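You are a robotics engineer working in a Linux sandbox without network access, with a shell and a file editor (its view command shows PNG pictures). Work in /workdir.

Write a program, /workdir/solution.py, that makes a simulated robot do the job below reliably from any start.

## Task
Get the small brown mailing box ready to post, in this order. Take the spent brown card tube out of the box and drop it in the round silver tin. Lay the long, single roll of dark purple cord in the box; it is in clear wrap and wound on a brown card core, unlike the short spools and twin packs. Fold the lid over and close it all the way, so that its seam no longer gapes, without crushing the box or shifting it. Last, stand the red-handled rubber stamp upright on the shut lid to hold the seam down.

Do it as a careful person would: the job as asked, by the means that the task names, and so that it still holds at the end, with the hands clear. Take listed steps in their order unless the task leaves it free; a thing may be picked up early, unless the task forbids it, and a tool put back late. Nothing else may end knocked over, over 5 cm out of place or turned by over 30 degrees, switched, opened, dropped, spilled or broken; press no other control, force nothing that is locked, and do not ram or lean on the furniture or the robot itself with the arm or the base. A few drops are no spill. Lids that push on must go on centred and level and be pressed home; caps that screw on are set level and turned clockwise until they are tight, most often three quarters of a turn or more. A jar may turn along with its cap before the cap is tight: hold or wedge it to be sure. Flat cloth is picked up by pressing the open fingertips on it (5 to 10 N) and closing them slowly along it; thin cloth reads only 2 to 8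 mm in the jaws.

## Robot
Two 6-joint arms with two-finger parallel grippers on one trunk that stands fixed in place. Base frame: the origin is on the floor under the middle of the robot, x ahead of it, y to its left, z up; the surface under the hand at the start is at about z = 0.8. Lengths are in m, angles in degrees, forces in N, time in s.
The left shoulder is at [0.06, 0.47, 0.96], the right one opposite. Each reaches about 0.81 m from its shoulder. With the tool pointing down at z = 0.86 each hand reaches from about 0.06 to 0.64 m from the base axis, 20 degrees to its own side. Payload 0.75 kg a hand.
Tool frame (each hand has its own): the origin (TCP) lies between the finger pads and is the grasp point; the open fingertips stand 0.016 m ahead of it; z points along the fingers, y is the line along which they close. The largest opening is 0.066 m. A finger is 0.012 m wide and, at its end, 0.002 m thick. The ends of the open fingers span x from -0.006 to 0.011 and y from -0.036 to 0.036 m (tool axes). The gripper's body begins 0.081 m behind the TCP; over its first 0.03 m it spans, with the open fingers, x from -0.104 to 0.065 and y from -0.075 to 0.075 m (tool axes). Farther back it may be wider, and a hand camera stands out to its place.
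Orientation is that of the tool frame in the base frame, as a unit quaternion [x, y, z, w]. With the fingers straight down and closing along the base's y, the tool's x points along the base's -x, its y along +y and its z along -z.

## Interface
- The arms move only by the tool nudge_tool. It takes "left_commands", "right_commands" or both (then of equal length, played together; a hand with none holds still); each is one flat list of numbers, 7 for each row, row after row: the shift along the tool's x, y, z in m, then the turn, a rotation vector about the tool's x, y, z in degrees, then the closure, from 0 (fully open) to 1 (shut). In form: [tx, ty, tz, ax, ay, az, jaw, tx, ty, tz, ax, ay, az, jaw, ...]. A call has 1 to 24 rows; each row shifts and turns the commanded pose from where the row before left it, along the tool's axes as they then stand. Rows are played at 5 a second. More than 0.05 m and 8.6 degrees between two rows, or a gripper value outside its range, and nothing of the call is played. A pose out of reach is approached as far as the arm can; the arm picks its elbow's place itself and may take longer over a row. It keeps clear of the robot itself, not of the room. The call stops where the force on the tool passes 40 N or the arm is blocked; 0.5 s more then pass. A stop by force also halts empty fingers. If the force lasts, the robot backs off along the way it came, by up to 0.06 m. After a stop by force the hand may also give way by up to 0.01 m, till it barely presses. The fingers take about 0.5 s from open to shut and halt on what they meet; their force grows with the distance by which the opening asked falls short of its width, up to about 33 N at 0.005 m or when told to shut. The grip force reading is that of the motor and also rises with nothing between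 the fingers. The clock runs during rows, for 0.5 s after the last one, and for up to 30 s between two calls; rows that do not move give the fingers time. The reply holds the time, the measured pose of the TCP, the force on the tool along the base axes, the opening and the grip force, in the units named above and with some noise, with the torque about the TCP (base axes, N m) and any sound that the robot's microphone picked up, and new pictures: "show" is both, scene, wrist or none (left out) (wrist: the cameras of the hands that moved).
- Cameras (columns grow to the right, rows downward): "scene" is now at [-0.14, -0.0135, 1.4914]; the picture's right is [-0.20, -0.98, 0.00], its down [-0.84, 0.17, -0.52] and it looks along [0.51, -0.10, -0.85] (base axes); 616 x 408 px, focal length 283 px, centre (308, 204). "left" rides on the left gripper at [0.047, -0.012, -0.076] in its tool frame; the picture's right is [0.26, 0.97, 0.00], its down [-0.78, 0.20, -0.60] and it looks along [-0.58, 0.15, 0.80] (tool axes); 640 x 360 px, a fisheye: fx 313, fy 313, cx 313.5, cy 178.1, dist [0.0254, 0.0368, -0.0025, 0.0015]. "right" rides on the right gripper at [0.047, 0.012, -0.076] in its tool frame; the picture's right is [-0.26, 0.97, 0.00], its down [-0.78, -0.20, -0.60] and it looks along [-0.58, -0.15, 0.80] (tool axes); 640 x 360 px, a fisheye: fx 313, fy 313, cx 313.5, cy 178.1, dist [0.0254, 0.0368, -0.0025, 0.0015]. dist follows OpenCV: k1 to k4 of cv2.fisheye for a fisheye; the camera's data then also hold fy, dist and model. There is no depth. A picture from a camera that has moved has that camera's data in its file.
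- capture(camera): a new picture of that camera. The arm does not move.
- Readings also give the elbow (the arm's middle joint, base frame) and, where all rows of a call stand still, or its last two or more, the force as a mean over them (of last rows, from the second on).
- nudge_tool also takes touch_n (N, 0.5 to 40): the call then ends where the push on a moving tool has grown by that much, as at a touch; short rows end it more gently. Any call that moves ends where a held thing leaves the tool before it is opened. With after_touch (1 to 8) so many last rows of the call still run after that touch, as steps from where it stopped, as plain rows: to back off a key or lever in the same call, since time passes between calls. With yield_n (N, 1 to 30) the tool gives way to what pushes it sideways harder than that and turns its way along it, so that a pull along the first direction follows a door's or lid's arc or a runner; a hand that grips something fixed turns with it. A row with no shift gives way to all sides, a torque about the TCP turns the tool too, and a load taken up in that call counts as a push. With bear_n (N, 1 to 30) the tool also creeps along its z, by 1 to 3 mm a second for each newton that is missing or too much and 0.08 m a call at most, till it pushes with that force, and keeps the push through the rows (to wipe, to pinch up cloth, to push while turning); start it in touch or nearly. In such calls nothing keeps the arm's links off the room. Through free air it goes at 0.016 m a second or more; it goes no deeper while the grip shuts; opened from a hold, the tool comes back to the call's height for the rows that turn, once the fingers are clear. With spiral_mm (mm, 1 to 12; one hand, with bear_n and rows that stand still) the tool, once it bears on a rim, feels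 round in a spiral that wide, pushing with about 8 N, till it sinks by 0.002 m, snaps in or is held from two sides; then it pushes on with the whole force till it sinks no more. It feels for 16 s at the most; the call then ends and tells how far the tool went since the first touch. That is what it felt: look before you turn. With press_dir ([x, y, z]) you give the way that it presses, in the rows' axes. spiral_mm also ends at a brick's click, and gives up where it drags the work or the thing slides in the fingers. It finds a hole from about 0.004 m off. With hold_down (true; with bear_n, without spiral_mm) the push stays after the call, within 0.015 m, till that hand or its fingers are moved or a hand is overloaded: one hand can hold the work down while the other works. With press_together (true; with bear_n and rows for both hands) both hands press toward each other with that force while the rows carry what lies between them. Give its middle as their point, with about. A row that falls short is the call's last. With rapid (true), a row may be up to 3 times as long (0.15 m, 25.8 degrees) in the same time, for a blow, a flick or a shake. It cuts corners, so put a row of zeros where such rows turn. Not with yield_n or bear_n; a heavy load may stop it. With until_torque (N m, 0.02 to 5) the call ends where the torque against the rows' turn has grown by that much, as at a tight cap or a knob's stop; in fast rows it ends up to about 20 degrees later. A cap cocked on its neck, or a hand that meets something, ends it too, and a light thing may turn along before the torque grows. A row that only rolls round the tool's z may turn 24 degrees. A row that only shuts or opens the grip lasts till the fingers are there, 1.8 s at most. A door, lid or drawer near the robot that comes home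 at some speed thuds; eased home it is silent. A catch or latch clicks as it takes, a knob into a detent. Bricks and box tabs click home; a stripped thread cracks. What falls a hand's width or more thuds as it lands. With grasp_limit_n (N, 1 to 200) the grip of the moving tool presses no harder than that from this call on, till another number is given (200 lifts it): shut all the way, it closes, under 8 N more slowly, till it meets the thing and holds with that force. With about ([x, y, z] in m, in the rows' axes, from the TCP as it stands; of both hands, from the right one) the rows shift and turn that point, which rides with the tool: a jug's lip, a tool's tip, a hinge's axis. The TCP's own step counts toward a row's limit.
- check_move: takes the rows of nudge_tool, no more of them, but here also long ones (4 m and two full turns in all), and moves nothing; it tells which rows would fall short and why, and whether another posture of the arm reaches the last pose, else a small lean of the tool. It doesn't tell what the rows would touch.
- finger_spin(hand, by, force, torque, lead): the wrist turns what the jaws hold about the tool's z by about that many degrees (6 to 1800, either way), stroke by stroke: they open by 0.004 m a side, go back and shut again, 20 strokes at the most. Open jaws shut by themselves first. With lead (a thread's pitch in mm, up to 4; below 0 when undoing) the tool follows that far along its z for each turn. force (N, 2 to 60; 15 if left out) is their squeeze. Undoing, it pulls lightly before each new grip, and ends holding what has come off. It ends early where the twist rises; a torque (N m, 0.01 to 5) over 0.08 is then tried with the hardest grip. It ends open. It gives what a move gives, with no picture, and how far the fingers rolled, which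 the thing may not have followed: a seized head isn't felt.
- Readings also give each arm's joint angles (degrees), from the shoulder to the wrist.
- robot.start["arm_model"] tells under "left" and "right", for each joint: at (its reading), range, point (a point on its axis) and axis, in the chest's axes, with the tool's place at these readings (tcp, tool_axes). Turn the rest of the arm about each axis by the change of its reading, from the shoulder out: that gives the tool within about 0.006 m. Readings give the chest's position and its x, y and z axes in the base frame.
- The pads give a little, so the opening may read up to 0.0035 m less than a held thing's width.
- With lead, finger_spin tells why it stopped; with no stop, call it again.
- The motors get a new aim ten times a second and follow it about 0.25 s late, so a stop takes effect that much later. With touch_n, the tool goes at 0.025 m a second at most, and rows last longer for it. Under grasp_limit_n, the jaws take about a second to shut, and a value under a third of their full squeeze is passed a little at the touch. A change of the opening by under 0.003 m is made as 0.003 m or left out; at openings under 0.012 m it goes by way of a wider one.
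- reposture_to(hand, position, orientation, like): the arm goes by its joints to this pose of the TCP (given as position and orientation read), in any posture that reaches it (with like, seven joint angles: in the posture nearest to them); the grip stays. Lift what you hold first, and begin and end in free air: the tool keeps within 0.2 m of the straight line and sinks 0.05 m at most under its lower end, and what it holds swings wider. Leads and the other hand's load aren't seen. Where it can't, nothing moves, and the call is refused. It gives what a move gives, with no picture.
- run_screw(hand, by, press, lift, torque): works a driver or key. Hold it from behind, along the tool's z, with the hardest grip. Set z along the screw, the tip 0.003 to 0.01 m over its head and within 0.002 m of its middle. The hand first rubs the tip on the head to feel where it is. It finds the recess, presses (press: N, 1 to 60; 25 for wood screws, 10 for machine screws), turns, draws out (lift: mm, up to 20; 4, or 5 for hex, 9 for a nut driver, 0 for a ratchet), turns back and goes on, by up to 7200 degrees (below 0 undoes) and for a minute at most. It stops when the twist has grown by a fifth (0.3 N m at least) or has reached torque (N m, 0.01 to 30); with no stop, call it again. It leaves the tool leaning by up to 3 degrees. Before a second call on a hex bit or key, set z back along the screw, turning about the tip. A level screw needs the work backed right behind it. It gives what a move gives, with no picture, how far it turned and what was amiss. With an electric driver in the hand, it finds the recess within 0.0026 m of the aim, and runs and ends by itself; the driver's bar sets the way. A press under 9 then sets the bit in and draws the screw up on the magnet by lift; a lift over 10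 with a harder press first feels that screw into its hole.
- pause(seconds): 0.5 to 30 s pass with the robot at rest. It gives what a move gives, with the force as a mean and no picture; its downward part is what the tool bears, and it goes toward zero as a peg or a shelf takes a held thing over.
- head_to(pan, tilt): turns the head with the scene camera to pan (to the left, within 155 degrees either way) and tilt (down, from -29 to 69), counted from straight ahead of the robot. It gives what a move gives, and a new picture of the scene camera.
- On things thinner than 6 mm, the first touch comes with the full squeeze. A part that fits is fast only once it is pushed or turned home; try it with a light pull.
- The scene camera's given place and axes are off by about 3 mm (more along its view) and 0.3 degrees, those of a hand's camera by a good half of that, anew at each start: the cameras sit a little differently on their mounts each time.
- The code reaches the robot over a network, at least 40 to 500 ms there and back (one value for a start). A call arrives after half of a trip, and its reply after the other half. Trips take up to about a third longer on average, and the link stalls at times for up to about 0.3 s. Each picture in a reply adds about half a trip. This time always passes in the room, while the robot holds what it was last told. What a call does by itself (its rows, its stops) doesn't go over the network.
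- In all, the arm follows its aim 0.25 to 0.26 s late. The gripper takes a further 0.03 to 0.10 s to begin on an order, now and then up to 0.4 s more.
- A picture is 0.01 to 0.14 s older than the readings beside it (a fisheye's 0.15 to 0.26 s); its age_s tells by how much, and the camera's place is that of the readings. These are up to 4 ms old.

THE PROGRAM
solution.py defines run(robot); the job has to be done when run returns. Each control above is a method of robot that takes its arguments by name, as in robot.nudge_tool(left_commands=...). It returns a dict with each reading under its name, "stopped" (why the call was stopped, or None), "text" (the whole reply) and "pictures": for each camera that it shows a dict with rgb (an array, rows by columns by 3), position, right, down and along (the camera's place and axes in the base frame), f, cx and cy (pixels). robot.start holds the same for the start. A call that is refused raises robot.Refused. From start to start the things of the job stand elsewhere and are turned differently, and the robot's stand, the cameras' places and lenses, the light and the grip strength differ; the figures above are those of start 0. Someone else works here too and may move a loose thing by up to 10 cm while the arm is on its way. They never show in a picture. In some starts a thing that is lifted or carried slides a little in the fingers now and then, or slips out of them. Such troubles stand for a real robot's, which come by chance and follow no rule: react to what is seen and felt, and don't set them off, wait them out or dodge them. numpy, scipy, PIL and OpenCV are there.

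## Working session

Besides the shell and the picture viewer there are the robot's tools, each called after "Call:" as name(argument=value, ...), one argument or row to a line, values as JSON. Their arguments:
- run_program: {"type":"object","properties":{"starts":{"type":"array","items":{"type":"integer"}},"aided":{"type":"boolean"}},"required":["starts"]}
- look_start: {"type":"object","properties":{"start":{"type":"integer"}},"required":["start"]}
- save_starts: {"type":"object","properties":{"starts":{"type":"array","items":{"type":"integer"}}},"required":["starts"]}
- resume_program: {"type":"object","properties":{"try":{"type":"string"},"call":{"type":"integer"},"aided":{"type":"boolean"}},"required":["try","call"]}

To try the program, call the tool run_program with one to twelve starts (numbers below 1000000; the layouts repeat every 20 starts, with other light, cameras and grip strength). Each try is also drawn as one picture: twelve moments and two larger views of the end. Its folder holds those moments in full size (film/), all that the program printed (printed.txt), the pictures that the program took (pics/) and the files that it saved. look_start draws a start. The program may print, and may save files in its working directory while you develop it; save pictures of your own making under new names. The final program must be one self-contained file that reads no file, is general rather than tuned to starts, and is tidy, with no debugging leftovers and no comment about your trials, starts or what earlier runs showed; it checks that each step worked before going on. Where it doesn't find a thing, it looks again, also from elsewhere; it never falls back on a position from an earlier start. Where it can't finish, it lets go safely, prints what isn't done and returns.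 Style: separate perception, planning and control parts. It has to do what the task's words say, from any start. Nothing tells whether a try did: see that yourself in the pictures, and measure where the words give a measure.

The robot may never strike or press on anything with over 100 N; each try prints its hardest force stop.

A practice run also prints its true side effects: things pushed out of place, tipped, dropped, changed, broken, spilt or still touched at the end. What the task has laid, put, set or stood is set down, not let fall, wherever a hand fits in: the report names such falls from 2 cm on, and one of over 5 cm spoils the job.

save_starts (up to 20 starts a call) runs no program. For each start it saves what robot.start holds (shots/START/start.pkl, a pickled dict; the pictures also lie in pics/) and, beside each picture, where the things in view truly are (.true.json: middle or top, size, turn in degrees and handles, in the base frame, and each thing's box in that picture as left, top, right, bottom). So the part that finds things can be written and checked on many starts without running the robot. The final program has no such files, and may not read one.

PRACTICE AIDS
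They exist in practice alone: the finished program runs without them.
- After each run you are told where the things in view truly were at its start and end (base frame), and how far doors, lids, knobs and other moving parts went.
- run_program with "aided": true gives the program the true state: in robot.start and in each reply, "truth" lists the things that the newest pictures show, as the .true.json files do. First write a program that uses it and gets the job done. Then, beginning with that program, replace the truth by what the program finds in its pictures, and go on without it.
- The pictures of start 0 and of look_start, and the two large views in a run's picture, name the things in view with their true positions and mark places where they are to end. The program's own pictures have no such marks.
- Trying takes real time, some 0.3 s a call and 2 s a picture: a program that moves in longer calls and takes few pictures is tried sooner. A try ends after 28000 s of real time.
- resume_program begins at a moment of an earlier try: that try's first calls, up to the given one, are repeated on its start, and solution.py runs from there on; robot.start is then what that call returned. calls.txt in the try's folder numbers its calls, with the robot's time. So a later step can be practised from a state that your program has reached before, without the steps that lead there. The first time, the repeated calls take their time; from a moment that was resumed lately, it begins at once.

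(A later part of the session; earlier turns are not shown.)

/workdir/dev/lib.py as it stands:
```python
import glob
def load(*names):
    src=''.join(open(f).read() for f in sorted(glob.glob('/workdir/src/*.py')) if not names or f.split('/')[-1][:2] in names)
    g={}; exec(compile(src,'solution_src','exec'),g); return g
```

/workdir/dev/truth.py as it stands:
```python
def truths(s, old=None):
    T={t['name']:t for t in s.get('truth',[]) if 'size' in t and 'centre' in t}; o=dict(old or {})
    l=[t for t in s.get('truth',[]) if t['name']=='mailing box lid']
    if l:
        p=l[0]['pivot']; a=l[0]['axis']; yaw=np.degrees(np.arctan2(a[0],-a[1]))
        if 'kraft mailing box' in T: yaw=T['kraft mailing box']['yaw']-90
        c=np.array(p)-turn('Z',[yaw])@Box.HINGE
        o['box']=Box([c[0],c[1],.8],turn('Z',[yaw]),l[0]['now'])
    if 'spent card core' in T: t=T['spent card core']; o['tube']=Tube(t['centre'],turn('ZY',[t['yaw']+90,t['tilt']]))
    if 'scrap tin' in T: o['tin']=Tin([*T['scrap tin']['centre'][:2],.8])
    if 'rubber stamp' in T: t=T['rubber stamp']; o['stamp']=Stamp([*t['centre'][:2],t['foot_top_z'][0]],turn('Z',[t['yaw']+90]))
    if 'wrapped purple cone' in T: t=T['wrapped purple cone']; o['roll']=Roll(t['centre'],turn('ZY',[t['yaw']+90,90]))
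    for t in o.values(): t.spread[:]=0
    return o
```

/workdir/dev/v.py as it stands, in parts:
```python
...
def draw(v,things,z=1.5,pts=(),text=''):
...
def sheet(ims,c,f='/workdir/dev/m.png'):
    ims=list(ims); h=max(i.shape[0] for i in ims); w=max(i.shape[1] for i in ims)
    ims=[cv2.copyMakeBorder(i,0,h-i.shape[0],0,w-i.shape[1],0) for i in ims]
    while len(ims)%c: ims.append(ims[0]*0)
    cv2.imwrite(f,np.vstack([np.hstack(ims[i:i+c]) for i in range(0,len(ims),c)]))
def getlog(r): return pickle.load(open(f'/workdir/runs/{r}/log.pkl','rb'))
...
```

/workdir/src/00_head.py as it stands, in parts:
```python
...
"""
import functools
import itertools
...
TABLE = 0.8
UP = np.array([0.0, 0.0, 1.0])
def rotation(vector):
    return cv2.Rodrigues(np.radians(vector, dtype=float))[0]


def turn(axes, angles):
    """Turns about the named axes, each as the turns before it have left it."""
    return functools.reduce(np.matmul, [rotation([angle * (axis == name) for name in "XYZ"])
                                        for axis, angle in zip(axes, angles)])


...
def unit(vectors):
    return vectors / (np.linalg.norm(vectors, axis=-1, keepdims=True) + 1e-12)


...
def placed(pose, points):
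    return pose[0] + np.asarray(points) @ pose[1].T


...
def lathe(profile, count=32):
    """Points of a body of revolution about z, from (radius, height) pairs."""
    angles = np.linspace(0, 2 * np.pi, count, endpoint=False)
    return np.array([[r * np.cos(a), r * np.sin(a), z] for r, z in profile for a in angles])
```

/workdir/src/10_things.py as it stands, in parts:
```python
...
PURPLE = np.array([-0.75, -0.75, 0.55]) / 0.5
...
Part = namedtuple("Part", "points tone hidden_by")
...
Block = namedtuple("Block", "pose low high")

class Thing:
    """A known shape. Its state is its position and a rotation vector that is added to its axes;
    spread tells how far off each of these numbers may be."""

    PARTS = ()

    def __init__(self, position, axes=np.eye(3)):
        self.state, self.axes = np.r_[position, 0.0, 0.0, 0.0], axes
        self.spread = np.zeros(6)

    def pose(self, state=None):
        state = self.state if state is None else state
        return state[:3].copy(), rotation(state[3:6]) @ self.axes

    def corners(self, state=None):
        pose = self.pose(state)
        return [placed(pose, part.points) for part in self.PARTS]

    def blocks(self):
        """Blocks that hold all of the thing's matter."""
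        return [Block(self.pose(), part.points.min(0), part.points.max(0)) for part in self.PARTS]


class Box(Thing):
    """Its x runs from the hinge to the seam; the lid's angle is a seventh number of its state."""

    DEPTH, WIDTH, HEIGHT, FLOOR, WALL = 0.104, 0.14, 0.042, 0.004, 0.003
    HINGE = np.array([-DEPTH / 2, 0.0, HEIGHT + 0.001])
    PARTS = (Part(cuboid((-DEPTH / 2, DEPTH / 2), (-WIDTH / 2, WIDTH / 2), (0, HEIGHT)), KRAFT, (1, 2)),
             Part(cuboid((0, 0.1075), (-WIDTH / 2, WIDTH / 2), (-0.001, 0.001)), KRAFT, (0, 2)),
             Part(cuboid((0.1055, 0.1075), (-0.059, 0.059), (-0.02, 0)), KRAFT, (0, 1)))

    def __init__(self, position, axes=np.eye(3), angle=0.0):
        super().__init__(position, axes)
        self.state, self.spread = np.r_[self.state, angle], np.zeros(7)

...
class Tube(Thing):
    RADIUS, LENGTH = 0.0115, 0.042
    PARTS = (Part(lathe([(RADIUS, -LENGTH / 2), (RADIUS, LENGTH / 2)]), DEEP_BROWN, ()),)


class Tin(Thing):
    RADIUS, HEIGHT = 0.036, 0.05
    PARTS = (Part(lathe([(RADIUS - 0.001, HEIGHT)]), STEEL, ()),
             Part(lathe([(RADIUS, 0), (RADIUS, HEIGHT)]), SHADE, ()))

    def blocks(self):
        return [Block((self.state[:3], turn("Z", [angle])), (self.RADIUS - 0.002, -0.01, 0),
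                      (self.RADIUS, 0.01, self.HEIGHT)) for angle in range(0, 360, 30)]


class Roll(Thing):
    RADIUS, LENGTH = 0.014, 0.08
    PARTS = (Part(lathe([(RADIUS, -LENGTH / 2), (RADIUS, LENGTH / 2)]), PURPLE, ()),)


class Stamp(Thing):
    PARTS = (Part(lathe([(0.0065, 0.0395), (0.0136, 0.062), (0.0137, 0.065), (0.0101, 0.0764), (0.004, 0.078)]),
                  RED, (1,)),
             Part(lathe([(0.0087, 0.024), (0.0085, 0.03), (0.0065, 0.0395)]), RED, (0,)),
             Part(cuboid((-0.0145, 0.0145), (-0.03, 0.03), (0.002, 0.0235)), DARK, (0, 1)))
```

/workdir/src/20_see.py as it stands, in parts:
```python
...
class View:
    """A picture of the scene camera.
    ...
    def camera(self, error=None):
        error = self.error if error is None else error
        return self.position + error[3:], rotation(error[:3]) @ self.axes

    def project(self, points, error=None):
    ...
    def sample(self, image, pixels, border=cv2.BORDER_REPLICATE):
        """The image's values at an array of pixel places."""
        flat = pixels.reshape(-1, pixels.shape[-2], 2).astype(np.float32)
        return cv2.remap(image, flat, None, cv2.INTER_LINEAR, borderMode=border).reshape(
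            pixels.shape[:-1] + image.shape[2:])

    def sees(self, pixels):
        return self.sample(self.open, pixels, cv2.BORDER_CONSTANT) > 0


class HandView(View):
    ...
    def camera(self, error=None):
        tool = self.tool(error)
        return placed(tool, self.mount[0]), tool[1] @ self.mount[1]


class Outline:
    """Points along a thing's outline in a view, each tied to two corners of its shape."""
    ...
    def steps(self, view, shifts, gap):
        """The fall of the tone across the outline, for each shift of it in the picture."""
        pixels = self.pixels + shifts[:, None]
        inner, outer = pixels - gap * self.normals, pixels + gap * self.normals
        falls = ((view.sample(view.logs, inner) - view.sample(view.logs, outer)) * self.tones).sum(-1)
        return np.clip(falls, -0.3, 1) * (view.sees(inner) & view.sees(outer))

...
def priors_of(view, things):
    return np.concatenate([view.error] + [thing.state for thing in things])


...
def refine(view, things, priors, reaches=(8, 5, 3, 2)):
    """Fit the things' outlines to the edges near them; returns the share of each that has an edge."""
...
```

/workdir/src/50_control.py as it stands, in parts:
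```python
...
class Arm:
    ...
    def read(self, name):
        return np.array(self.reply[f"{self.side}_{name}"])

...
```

View /workdir/dev/m.png

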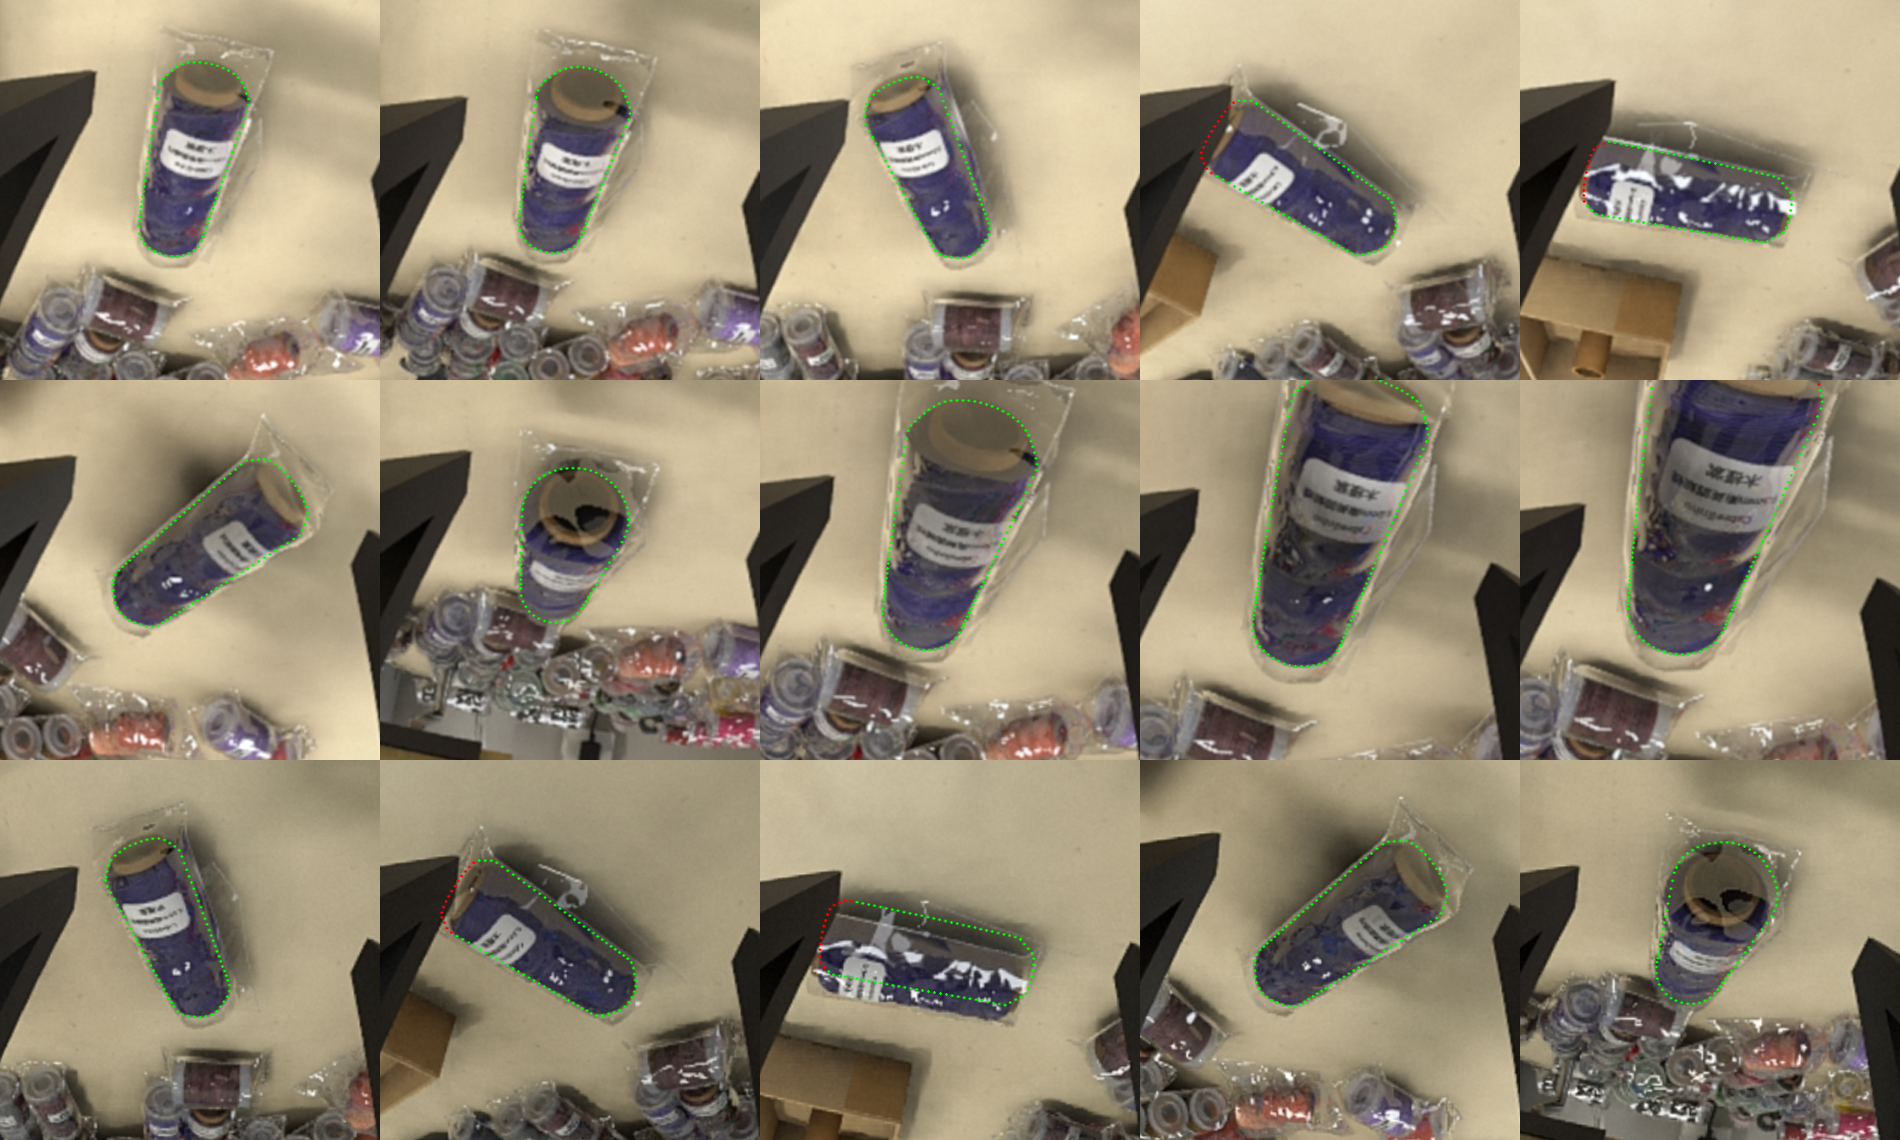

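```bash
cd /workdir; python3 - <<'E'
s=open('src/10_things.py').read()
s=s.replace("""    RADIUS, LENGTH = 0.014, 0.08
    PARTS = (Part(lathe([(RADIUS, -LENGTH / 2), (RADIUS, LENGTH / 2)]), PURPLE, ()),)""","""    RADIUS, LENGTH = 0.0152, 0.086
    PARTS = (Part(lathe([(0.011, -LENGTH / 2), (RADIUS, -0.037), (RADIUS, 0.037), (0.011, LENGTH / 2)]), PURPLE, ()),)""")
open('src/10_things.py','w').write(s)
E
cd dev; cat > r3.py <<'E'
from v import *
ims=[]
for r in ('011_start3','011_start8','011_start17'):
    log=getlog(r); T0=truths(log[0])
    for s in [s for s in log if s['call'][0]=='head_to'][1:3]:
        T=truths(s,T0); v=View(s['pictures']['scene']); v.rgb=s['pictures']['scene']['rgb']; v.spread=np.array([.3,.3,.3,.003,.003,.003])
        th=[T['box'],T['roll'],T['stamp'],T['tin']]; c=T['roll'].state.copy(); T['roll'].spread=np.array([.02,.02,0,0,0,10])
        q=refine(v,th,priors_of(v,th),(3,2,2)); print(np.round(q,2),((T['roll'].state-c)[:2]*1e3).round(1),v.error.round(3))
        im=draw(v,th,5,pts=[c[:3],c[:3]+[.054,0,0],c[:3]-[.054,0,0]]); p=v.project(T['box'].state[:3])*5
        b=[t for t in s['truth'] if t['name']=='wrapped purple cone'][0].get('box')
        if b: cv2.rectangle(im,(b[0]*5,b[1]*5),(b[2]*5,b[3]*5),(255,0,255),1)
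        ims.append(im[int(p[1])-280:int(p[1])+180,int(p[0])-400:int(p[0])+560])
sheet(ims,2)
E
python3 r3.py
```

```text
[0.95 0.95 1.   0.93] [-8.  -4.1] [ 0.391  0.151  0.061 -0.001 -0.    -0.002]
[0.91 0.95 0.98 0.91] [-8.8 -3.6] [ 0.298  0.132  0.212 -0.001 -0.001 -0.002]
[0.97 1.   0.97 0.89] [-8.8 -4. ] [-0.099 -0.492 -0.083  0.    -0.     0.003]
[0.97 1.   0.98 0.9 ] [-8.8 -4.4] [ 0.058 -0.551 -0.154  0.001 -0.     0.003]Traceback (most recent call last):
  File "/workdir/dev/r3.py", line 7, in <module>
    th=[T['box'],T['roll'],T['stamp'],T['tin']]; c=T['roll'].state.copy(); T['roll'].spread=np.array([.02,.02,0,0,0,10])
                                      ~^^^^^^^
KeyError: 'tin'
```

View /workdir/dev/m.png

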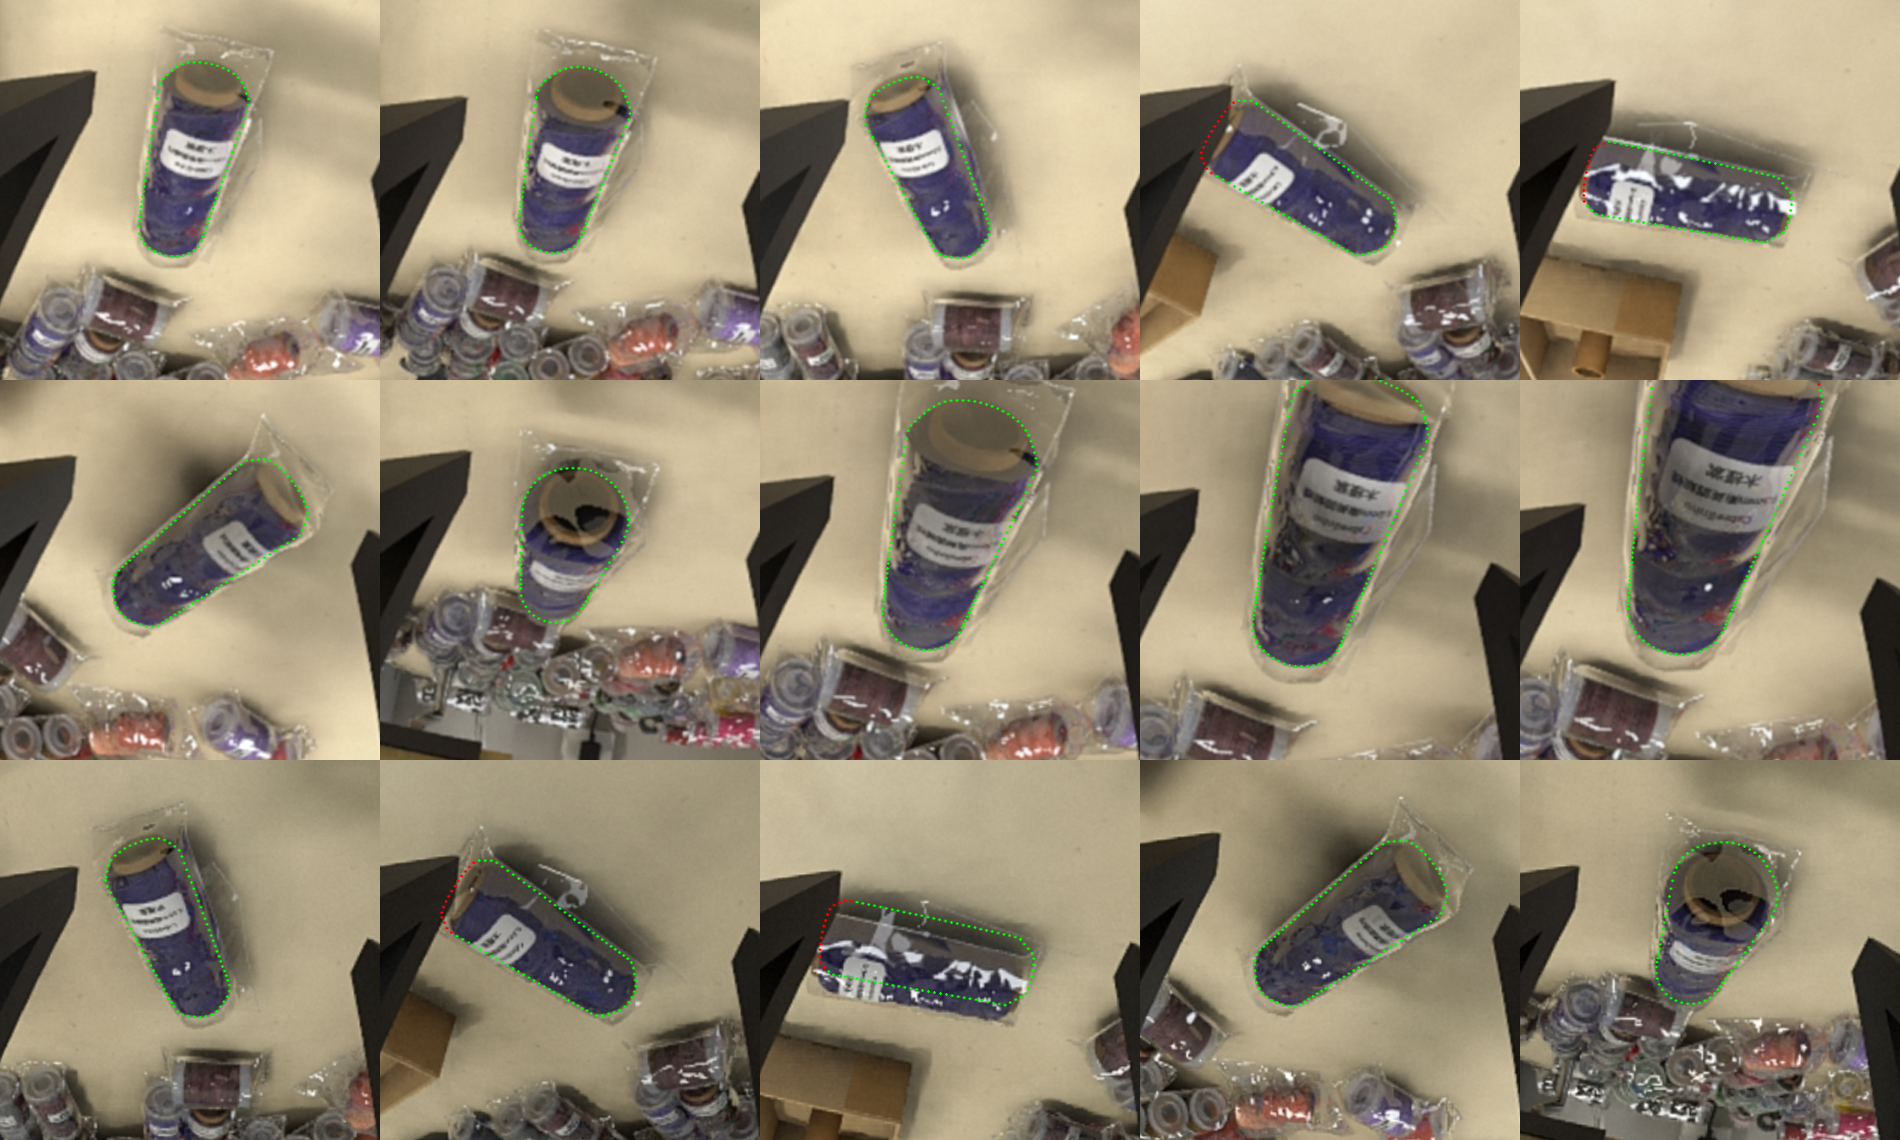

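```bash
cd /workdir/dev; sed -i "s/T0=truths(log\[0\])/T0={}\n    for s in log: T0=truths(s,T0)/; s/T=truths(s,T0); v=View/T=truths(s,__import__('copy').deepcopy(T0)); v=View/; s/\[1:3\]/[1:2]/; s/sheet(ims,2)/sheet([i[60:400,0:400] for i in ims],3)/" r3.py; python3 r3.py; python3 - <<'E'
from v import *
log=getlog('011_start3')
for s in log:
    if 'left' in s['pictures'] :
        for t in s['truth']:
            if t['name']=='wrapped purple cone': print(t)
        
E
ls ../runs/011_start3/pics | head -8
```

```text
[0.95 0.95 1.   0.93] [-8.  -4.1] [ 0.391  0.151  0.061 -0.001 -0.    -0.002]
[0.97 1.   0.97 0.89] [-8.8 -4. ] [-0.099 -0.492 -0.083  0.    -0.     0.003]
[0.97 1.   1.   0.94] [-8.6 -3.7] [-0.028  0.06  -0.097 -0.002 -0.002  0.001]
{'name': 'wrapped purple cone', 'centre': [0.444, 0.176, 0.815], 'size': [0.046, 0.033, 0.108], 'yaw': -90.0, 'tilt': 91, 'foot_top_z': [0.798, 0.833]}
{'name': 'wrapped purple cone', 'centre': [0.444, 0.176, 0.815], 'size': [0.046, 0.033, 0.108], 'yaw': -90.0, 'tilt': 91, 'foot_top_z': [0.798, 0.833]}
{'name': 'wrapped purple cone', 'centre': [0.444, 0.176, 0.815], 'size': [0.046, 0.033, 0.108], 'yaw': -90.0, 'tilt': 91, 'foot_top_z': [0.798, 0.833]}
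{'name': 'wrapped purple cone', 'centre': [0.444, 0.176, 0.815], 'size': [0.046, 0.033, 0.108], 'yaw': -90.0, 'tilt': 91, 'foot_top_z': [0.798, 0.833]}
{'name': 'wrapped purple cone', 'centre': [0.444, 0.176, 0.815], 'size': [0.046, 0.033, 0.108], 'yaw': -90.0, 'tilt': 91, 'foot_top_z': [0.798, 0.833]}
{'name': 'wrapped purple cone', 'centre': [0.444, 0.176, 0.815], 'size': [0.046, 0.033, 0.108], 'yaw': -90.0, 'tilt': 91, 'foot_top_z': [0.798, 0.833]}
{'name': 'wrapped purple cone', 'centre': [0.444, 0.176, 0.815], 'size': [0.046, 0.033, 0.108], 'yaw': -90.0, 'tilt': 91, 'foot_top_z': [0.798, 0.833]}
{'name': 'wrapped purple cone', 'centre': [0.444, 0.176, 0.815], 'size': [0.046, 0.033, 0.108], 'yaw': -90.0, 'tilt': 91, 'foot_top_z': [0.798, 0.833]}
{'name': 'wrapped purple cone', 'centre': [0.444, 0.176, 0.815], 'size': [0.046, 0.033, 0.108], 'yaw': -90.0, 'tilt': 91, 'foot_top_z': [0.798, 0.833]}
{'name': 'wrapped purple cone', 'centre': [0.444, 0.176, 0.815], 'size': [0.046, 0.033, 0.108], 'yaw': -90.0, 'tilt': 91, 'foot_top_z': [0.798, 0.833]}
{'name': 'wrapped purple cone', 'centre': [0.444, 0.176, 0.815], 'size': [0.046, 0.033, 0.108], 'yaw': -90.0, 'tilt': 91, 'foot_top_z': [0.798, 0.833]}
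{'name': 'wrapped purple cone', 'centre': [0.444, 0.176, 0.815], 'size': [0.046, 0.033, 0.108], 'yaw': -90.0, 'tilt': 91, 'foot_top_z': [0.798, 0.833]}
000_left.json
000_left.png
000_right.json
000_right.png
000_scene.json
000_scene.png
004_scene.json
004_scene.png
```

View /workdir/dev/m.png

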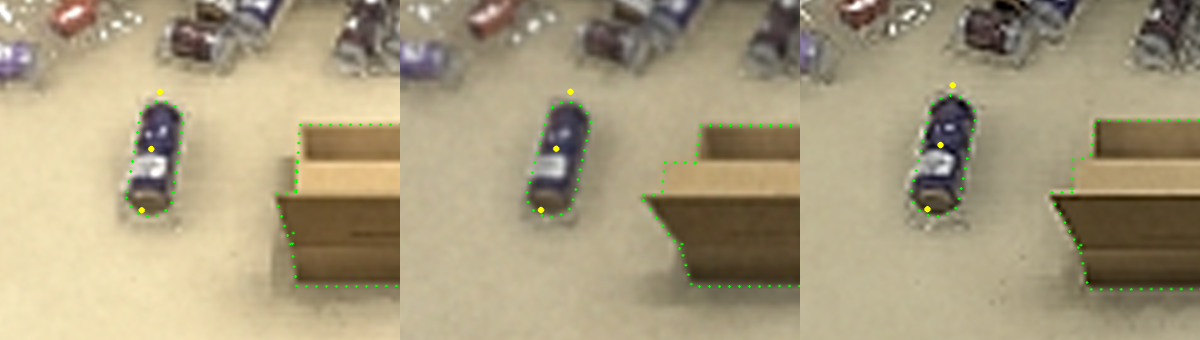

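```bash
cd /workdir; python3 - <<'E'
s=open('src/10_things.py').read()
a=s.index('class Thing:')
head=s[:a]
body='''def lying(height, count, roll=0.0, dip=0.0):
    """Stances with the thing's z level (or dipping), pointing in count ways."""
    return [(height, turn("ZYZ", [yaw, 90 + dip, roll])) for yaw in np.arange(count) * 15.0]


class Thing:
    """A known shape. Its state is its position and a rotation vector that is added to its axes;
    spread tells how far off each of these numbers may be.

    STANCES are the ways in which it can rest, each the height of its origin and its axes.
    STEP is the spacing of the places at which it is looked for.
    """

    NAME, PARTS, STANCES, STEP = "", (), (), 0.004

    def __init__(self, position, axes=np.eye(3)):
        self.state, self.axes = np.r_[position, 0.0, 0.0, 0.0], axes
        self.spread = np.zeros(6)

    def at(self, position, axes):
        """A copy in another pose."""
        other = copy.deepcopy(self)
        other.state[:6], other.axes = np.r_[position, 0.0, 0.0, 0.0], axes
        return other

    def pose(self, state=None):
        state = self.state if state is None else state
        return state[:3].copy(), rotation(state[3:6]) @ self.axes

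    def corners(self, state=None):
        pose = self.pose(state)
        return [placed(pose, part.points) for part in self.PARTS]

    def blocks(self):
        """Blocks that hold all of the thing's matter."""
        return [Block(self.pose(), part.points.min(0), part.points.max(0)) for part in self.PARTS]


'''
rest=s[s.index('class Box(Thing)'):]
rest=rest.replace('''    DEPTH, WIDTH, HEIGHT, FLOOR, WALL =''','''    NAME, STEP = "mailing box", 0.008
    STANCES = [(0.0, turn("Z", [yaw])) for yaw in range(-180, 180, 12)]
    DEPTH, WIDTH, HEIGHT, FLOOR, WALL =''').replace("angle=0.0","angle=110.0")
rest=rest.replace('''    RADIUS, LENGTH = 0.0115, 0.042
''','''    NAME, RADIUS, LENGTH = "card tube", 0.0115, 0.042
    STANCES = [(LENGTH / 2, np.eye(3))] + lying(RADIUS, 12)
''').replace('''    RADIUS, HEIGHT = 0.036, 0.05
''','''    NAME, RADIUS, HEIGHT = "tin", 0.036, 0.05
    STANCES = [(0.0, np.eye(3))]
''').replace('''    RADIUS, LENGTH = 0.0152, 0.086
''','''    NAME, RADIUS, LENGTH = "roll of cord", 0.0152, 0.086
    STANCES = lying(RADIUS, 12)
''').replace('''class Stamp(Thing):
''','''class Stamp(Thing):
    NAME = "stamp"
    STANCES = ([(0.0, turn("Z", [yaw])) for yaw in range(0, 180, 15)]
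               + lying(0.0145, 24) + lying(0.033, 24, 90, 15))
''')
open('src/10_things.py','w').write(head+body+rest)
s=open('src/00_head.py').read().replace("import functools","import copy\nimport functools"); open('src/00_head.py','w').write(s)
E
cat > src/30_find.py <<'E'
def likely_places(view, thing, places, floor, stances, count):
    """The poses, among the places and stances, in which the thing's outline fits best."""
    eye, axes = view.camera()
    points = np.c_[places, floor(places)]
    points = points[(unit(points - eye) @ axes[:, 2] > 0.5) & view.sees(view.project(points)[None])[0]]
    if not len(points):
        return []
    cells = np.unique(np.round(points / [*[0.22 * (eye[2] - TABLE)] * 2, 0.01]), axis=0, return_inverse=True)[1]
    rated = []
    for group in (points[cells == cell] for cell in range(cells.max() + 1)):
        middle = group.mean(0)
        scale = view.focal / np.linalg.norm(middle - eye)
        for height, axes in stances:
            trial = thing.at(middle + height * UP, axes)
            outline = Outline(view, trial, 2 * thing.STEP * scale)
            centre = np.concatenate(trial.corners()).mean(0)
            shifts = view.project(centre + group - middle) - view.project(centre)
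            scores = outline.steps(view, shifts, 0.7 + 0.8 * thing.STEP * scale).mean(1)
            rated.append((scores.max(), group[scores.argmax()] + height * UP, axes))
    best = []
    for score, position, axes in sorted(rated, key=lambda rating: -rating[0]):
        if len(best) < count and all(np.linalg.norm(position - other[0]) > 0.015 for other in best):
            best.append((position, axes, score))
    return best
E
cd dev; cat >> v.py <<'E'
def sview(s):
    v=View(s['pictures']['scene']); v.rgb=s['pictures']['scene']['rgb']; return v
def alltruth(log,upto=None):
    T={}
    for s in log[::-1]: T=truths(s,T)
    if upto is not None:
        for s in log[:upto+1]: T=truths(s,T)
    return T
SCENES=[('006_start0',3),('006_start1',3),('006_start2',3),('006_start5',3),('011_start3',4),('011_start8',4),('011_start17',4)]
E
cat > f1.py <<'E'
from v import *
places=np.array(list(itertools.product(np.arange(.2,.62,.004),np.arange(-.5,.5,.004))))
for r,_ in SCENES:
    log=getlog(r); i=[k for k,s in enumerate(log) if s['call'][0]=='head_to'][0]; T=alltruth(log,i); v=sview(log[i]); print(r)
    for n in ('box','tin','roll','stamp'):
        t=T[n]; t0=time.time(); pl=np.array(list(itertools.product(np.arange(.2,.62,t.STEP),np.arange(-.5,.5,t.STEP))))
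        c=likely_places(v,t,pl,lambda p:np.full(len(p),TABLE),t.STANCES[:12] if n=='stamp' else t.STANCES,4); dt=time.time()-t0; o=''
        for p,a,sc in c:
            u=t.at(p,a); u.spread[:6]=[.01,.01,0,0,0,10]; q=refine(v,[u],priors_of(v,[u]),(3,2,2))[0]
            o+=' | %.2f %.2f (%d,%d)'%(sc,q,*((u.state-t.state)[:2]*1e3))
        print('  %-5s %.1fs'%(n,dt),o)
E
python3 f1.py
```

```text
006_start0
  box   1.3s  | 0.88 0.91 (2,3) | 0.81 0.91 (2,3) | 0.60 0.65 (216,71) | 0.53 0.45 (216,81)
  tin   0.2s  | 0.85 0.88 (3,2) | 0.44 0.27 (-192,86) | 0.43 0.49 (164,765) | 0.42 0.53 (172,308)
  roll  0.6s  | 0.92 0.95 (-8,-1) | 0.85 0.79 (-237,-410) | 0.80 0.79 (-237,-390) | 0.71 0.59 (-164,-361)
  stamp 0.9s  | 0.88 0.97 (2,2) | 0.36 0.43 (-67,0) | 0.35 0.32 (171,377) | 0.35 0.36 (93,143)
006_start1
  box   1.3s  | 0.82 0.89 (-6,3) | 0.80 0.90 (-6,3) | 0.61 0.64 (204,61) | 0.58 0.57 (205,79)
  tin   0.1s  | 0.78 0.90 (-6,4) | 0.48 0.64 (284,184) | 0.46 0.49 (288,653) | 0.43 0.37 (86,308)
  roll  0.6s  | 0.90 0.95 (-16,-2) | 0.78 0.81 (-246,-402) | 0.78 0.81 (-246,-384) | 0.74 0.75 (-180,-479)
  stamp 0.9s  | 0.91 1.00 (-5,3) | 0.36 0.38 (-65,106) | 0.35 0.36 (94,239) | 0.34 0.39 (-66,55)
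006_start2
  box   1.3s  | 0.84 0.86 (-4,-5) | 0.83 0.86 (-4,-5) | 0.71 0.84 (-4,-5) | 0.59 0.68 (210,60)
  tin   0.1s  | 0.81 0.94 (-1,-7) | 0.52 0.62 (306,716) | 0.47 0.67 (315,231) | 0.45 0.42 (110,346)
  roll  0.6s  | 0.94 1.00 (-13,-12) | 0.88 0.83 (-240,-418) | 0.85 0.83 (-240,-396) | 0.70 0.62 (-47,-466)
  stamp 0.9s  | 0.94 1.00 (0,-7) | 0.53 0.54 (33,-18) | 0.39 0.42 (-203,68) | 0.38 0.44 (30,440)
006_start5
  box   1.2s  | 0.88 1.00 (0,-3) | 0.71 0.53 (3,11) | 0.69 1.00 (0,-3) | 0.65 1.00 (0,-3)
  tin   0.1s  | 0.77 0.93 (0,-4) | 0.64 0.57 (-103,-414) | 0.47 0.50 (205,216) | 0.40 0.36 (7,338)
  roll  0.6s  | 0.92 1.00 (-8,-9) | 0.76 0.91 (-238,-444) | 0.69 0.68 (-149,-474) | 0.67 0.64 (-140,-451)
  stamp 0.9s  | 0.94 1.00 (1,-4) | 0.33 0.30 (68,224) | 0.32 0.44 (308,313) | 0.31 0.39 (-93,1)
011_start3
  box   1.3s  | 0.82 0.92 (4,-3) | 0.79 0.92 (4,-3) | 0.55 0.56 (227,64) | 0.50 0.48 (219,96)
  tin   0.1s  | 0.82 0.91 (6,-7) | 0.45 0.45 (112,739) | 0.44 0.38 (-30,442) | 0.41 0.44 (108,413)
  roll  0.6s  | 0.91 0.95 (-3,-8) | 0.76 0.85 (-235,-417) | 0.75 0.85 (-235,-394) | 0.69 0.70 (-108,-474)
  stamp 0.9s  | 0.98 1.00 (5,-7) | 0.38 0.43 (165,-14) | 0.35 0.36 (39,238) | 0.33 0.38 (119,473)
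011_start8
  box   1.2s  | 0.80 0.95 (-10,3) | 0.74 0.95 (-10,3) | 0.55 0.48 (-3,17) | 0.52 0.60 (197,74)
  tin   0.1s  | 0.78 0.89 (-12,4) | 0.72 0.59 (-148,-319) | 0.47 0.67 (156,295) | 0.42 0.19 (-210,-35)
  roll  0.6s  | 0.92 1.00 (-22,-4) | 0.72 0.68 (-181,-482) | 0.65 0.67 (28,-444) | 0.60 0.57 (-4,-145)
  stamp 0.9s  | 0.93 0.97 (-9,3) | 0.41 0.47 (0,-8) | 0.32 0.29 (75,285) | 0.32 0.30 (91,391)
011_start17
  box   1.3s  | 0.87 0.95 (2,3) | 0.67 0.95 (2,3) | 0.58 0.57 (221,80) | 0.58 0.47 (8,19)
  tin   0.1s  | 0.85 0.94 (2,2) | 0.46 0.43 (4,367) | 0.42 0.27 (-96,88) | 0.42 0.49 (138,333)
  roll  0.6s  | 0.93 0.95 (-6,0) | 0.73 0.85 (-238,-413) | 0.66 0.71 (-97,-289) | 0.66 0.62 (-101,-312)
  stamp 0.9s  | 0.92 1.00 (2,2) | 0.46 0.48 (18,3) | 0.36 0.32 (104,306) | 0.34 0.38 (-139,-44)
```

```bash
cd /workdir/dev; cat > f2.py <<'E'
from v import *
def stats(v,t):
    o=Outline(v,t,2); mid=o.pixels.mean(0)
    ins=np.concatenate([mid+(o.pixels-mid)*k for k in (.2,.35,.5,.6,.7,.8)]); out=np.concatenate([mid+(o.pixels-mid)*k+o.normals*2 for k in (1.3,1.6,2.0)])
    A=v.sample(v.logs,ins[None])[0][v.sees(ins[None])[0]]; B=v.sample(v.logs,out[None])[0][v.sees(out[None])[0]]
    B=B[B.sum(1)>=np.median(B.sum(1))]; ref=np.median(B,0); D=A-ref
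    bg=D[:,2]-D[:,1]; top=D[bg>=np.percentile(bg,60)]
    return 'B-G %.2f R-G %.2f L %.2f'%(np.median(top[:,2]-top[:,1]),np.median(top[:,0]-top[:,1]),np.median(top.mean(1)))
for r,_ in SCENES:
    log=getlog(r); i=[k for k,s in enumerate(log) if s['call'][0]=='head_to'][0]; T=alltruth(log,i); v=sview(log[i]); t=T['roll']; yb=T['box'].state[1]
    pl=np.array(list(itertools.product(np.arange(.36,.64,t.STEP),np.arange(-.12+yb,.5,t.STEP))))
    c=likely_places(v,t,pl,lambda p:np.full(len(p),TABLE),t.STANCES,9); print(r); seen=[]
    for p,a,sc in c:
        u=t.at(p,a); u.spread[:6]=[.01,.01,0,0,0,10]; q=refine(v,[u],priors_of(v,[u]),(3,2,2))[0]
        if any(np.linalg.norm(u.state[:2]-x)<.03 for x in seen) or len(seen)>3: continue
        seen.append(u.state[:2]); print('   %.2f %.2f (%.3f,%.3f)'%(sc,q,u.state[0],u.state[1]-yb),stats(v,u))
E
python3 f2.py
```

```text
006_start0
   0.92 0.95 (0.436,0.174) B-G 0.40 R-G 0.02 L -0.88
   0.69 0.79 (0.576,0.030) B-G 0.15 R-G 0.09 L -0.77
   0.63 0.39 (0.612,0.497) B-G 0.81 R-G -0.76 L -0.83
   0.62 0.61 (0.453,-0.024) B-G -0.12 R-G 0.08 L -0.32
006_start1
   0.90 0.95 (0.428,0.173) B-G 0.32 R-G 0.00 L -0.79
   0.61 0.56 (0.606,0.495) B-G 0.78 R-G -0.59 L -0.80
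   0.59 0.71 (0.561,0.030) B-G 0.14 R-G 0.07 L -0.72
   0.56 0.65 (0.544,0.134) B-G 0.15 R-G -0.02 L -0.50
006_start2
   0.94 1.00 (0.431,0.163) B-G 0.41 R-G 0.01 L -0.90
   0.69 0.53 (0.619,0.494) B-G 0.85 R-G -0.76 L -0.74
   0.67 0.80 (0.638,0.052) B-G -0.01 R-G 0.10 L -0.83
   0.65 0.88 (0.611,0.118) B-G 0.21 R-G 0.05 L -0.53
006_start5
   0.92 1.00 (0.435,0.167) B-G 0.34 R-G 0.00 L -0.79
   0.61 0.75 (0.571,0.021) B-G 0.13 R-G 0.08 L -0.70
   0.61 0.87 (0.612,0.122) B-G 0.23 R-G 0.07 L -0.44
   0.56 0.50 (0.384,0.049) B-G -0.20 R-G 0.13 L -0.83
011_start3
   0.91 0.95 (0.440,0.167) B-G 0.37 R-G -0.00 L -0.82
   0.66 0.62 (0.635,0.502) B-G 0.81 R-G -0.68 L -0.84
   0.57 0.74 (0.616,0.041) B-G 0.02 R-G 0.01 L -0.39
   0.56 0.74 (0.575,0.130) B-G 0.20 R-G -0.04 L -0.28
011_start8
   0.92 1.00 (0.422,0.171) B-G 0.34 R-G -0.02 L -0.77
   0.60 0.57 (0.439,0.030) B-G -0.09 R-G 0.07 L -0.29
   0.57 0.82 (0.600,0.127) B-G 0.24 R-G -0.04 L -0.45
   0.55 0.50 (0.371,0.054) B-G -0.18 R-G 0.10 L -0.84
011_start17
   0.94 0.95 (0.437,0.175) B-G 0.40 R-G -0.00 L -0.84
   0.65 0.83 (0.575,0.031) B-G 0.13 R-G 0.06 L -0.73
   0.62 0.71 (0.559,0.135) B-G 0.15 R-G -0.03 L -0.46
   0.61 0.94 (0.617,0.130) B-G 0.26 R-G -0.00 L -0.45
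```

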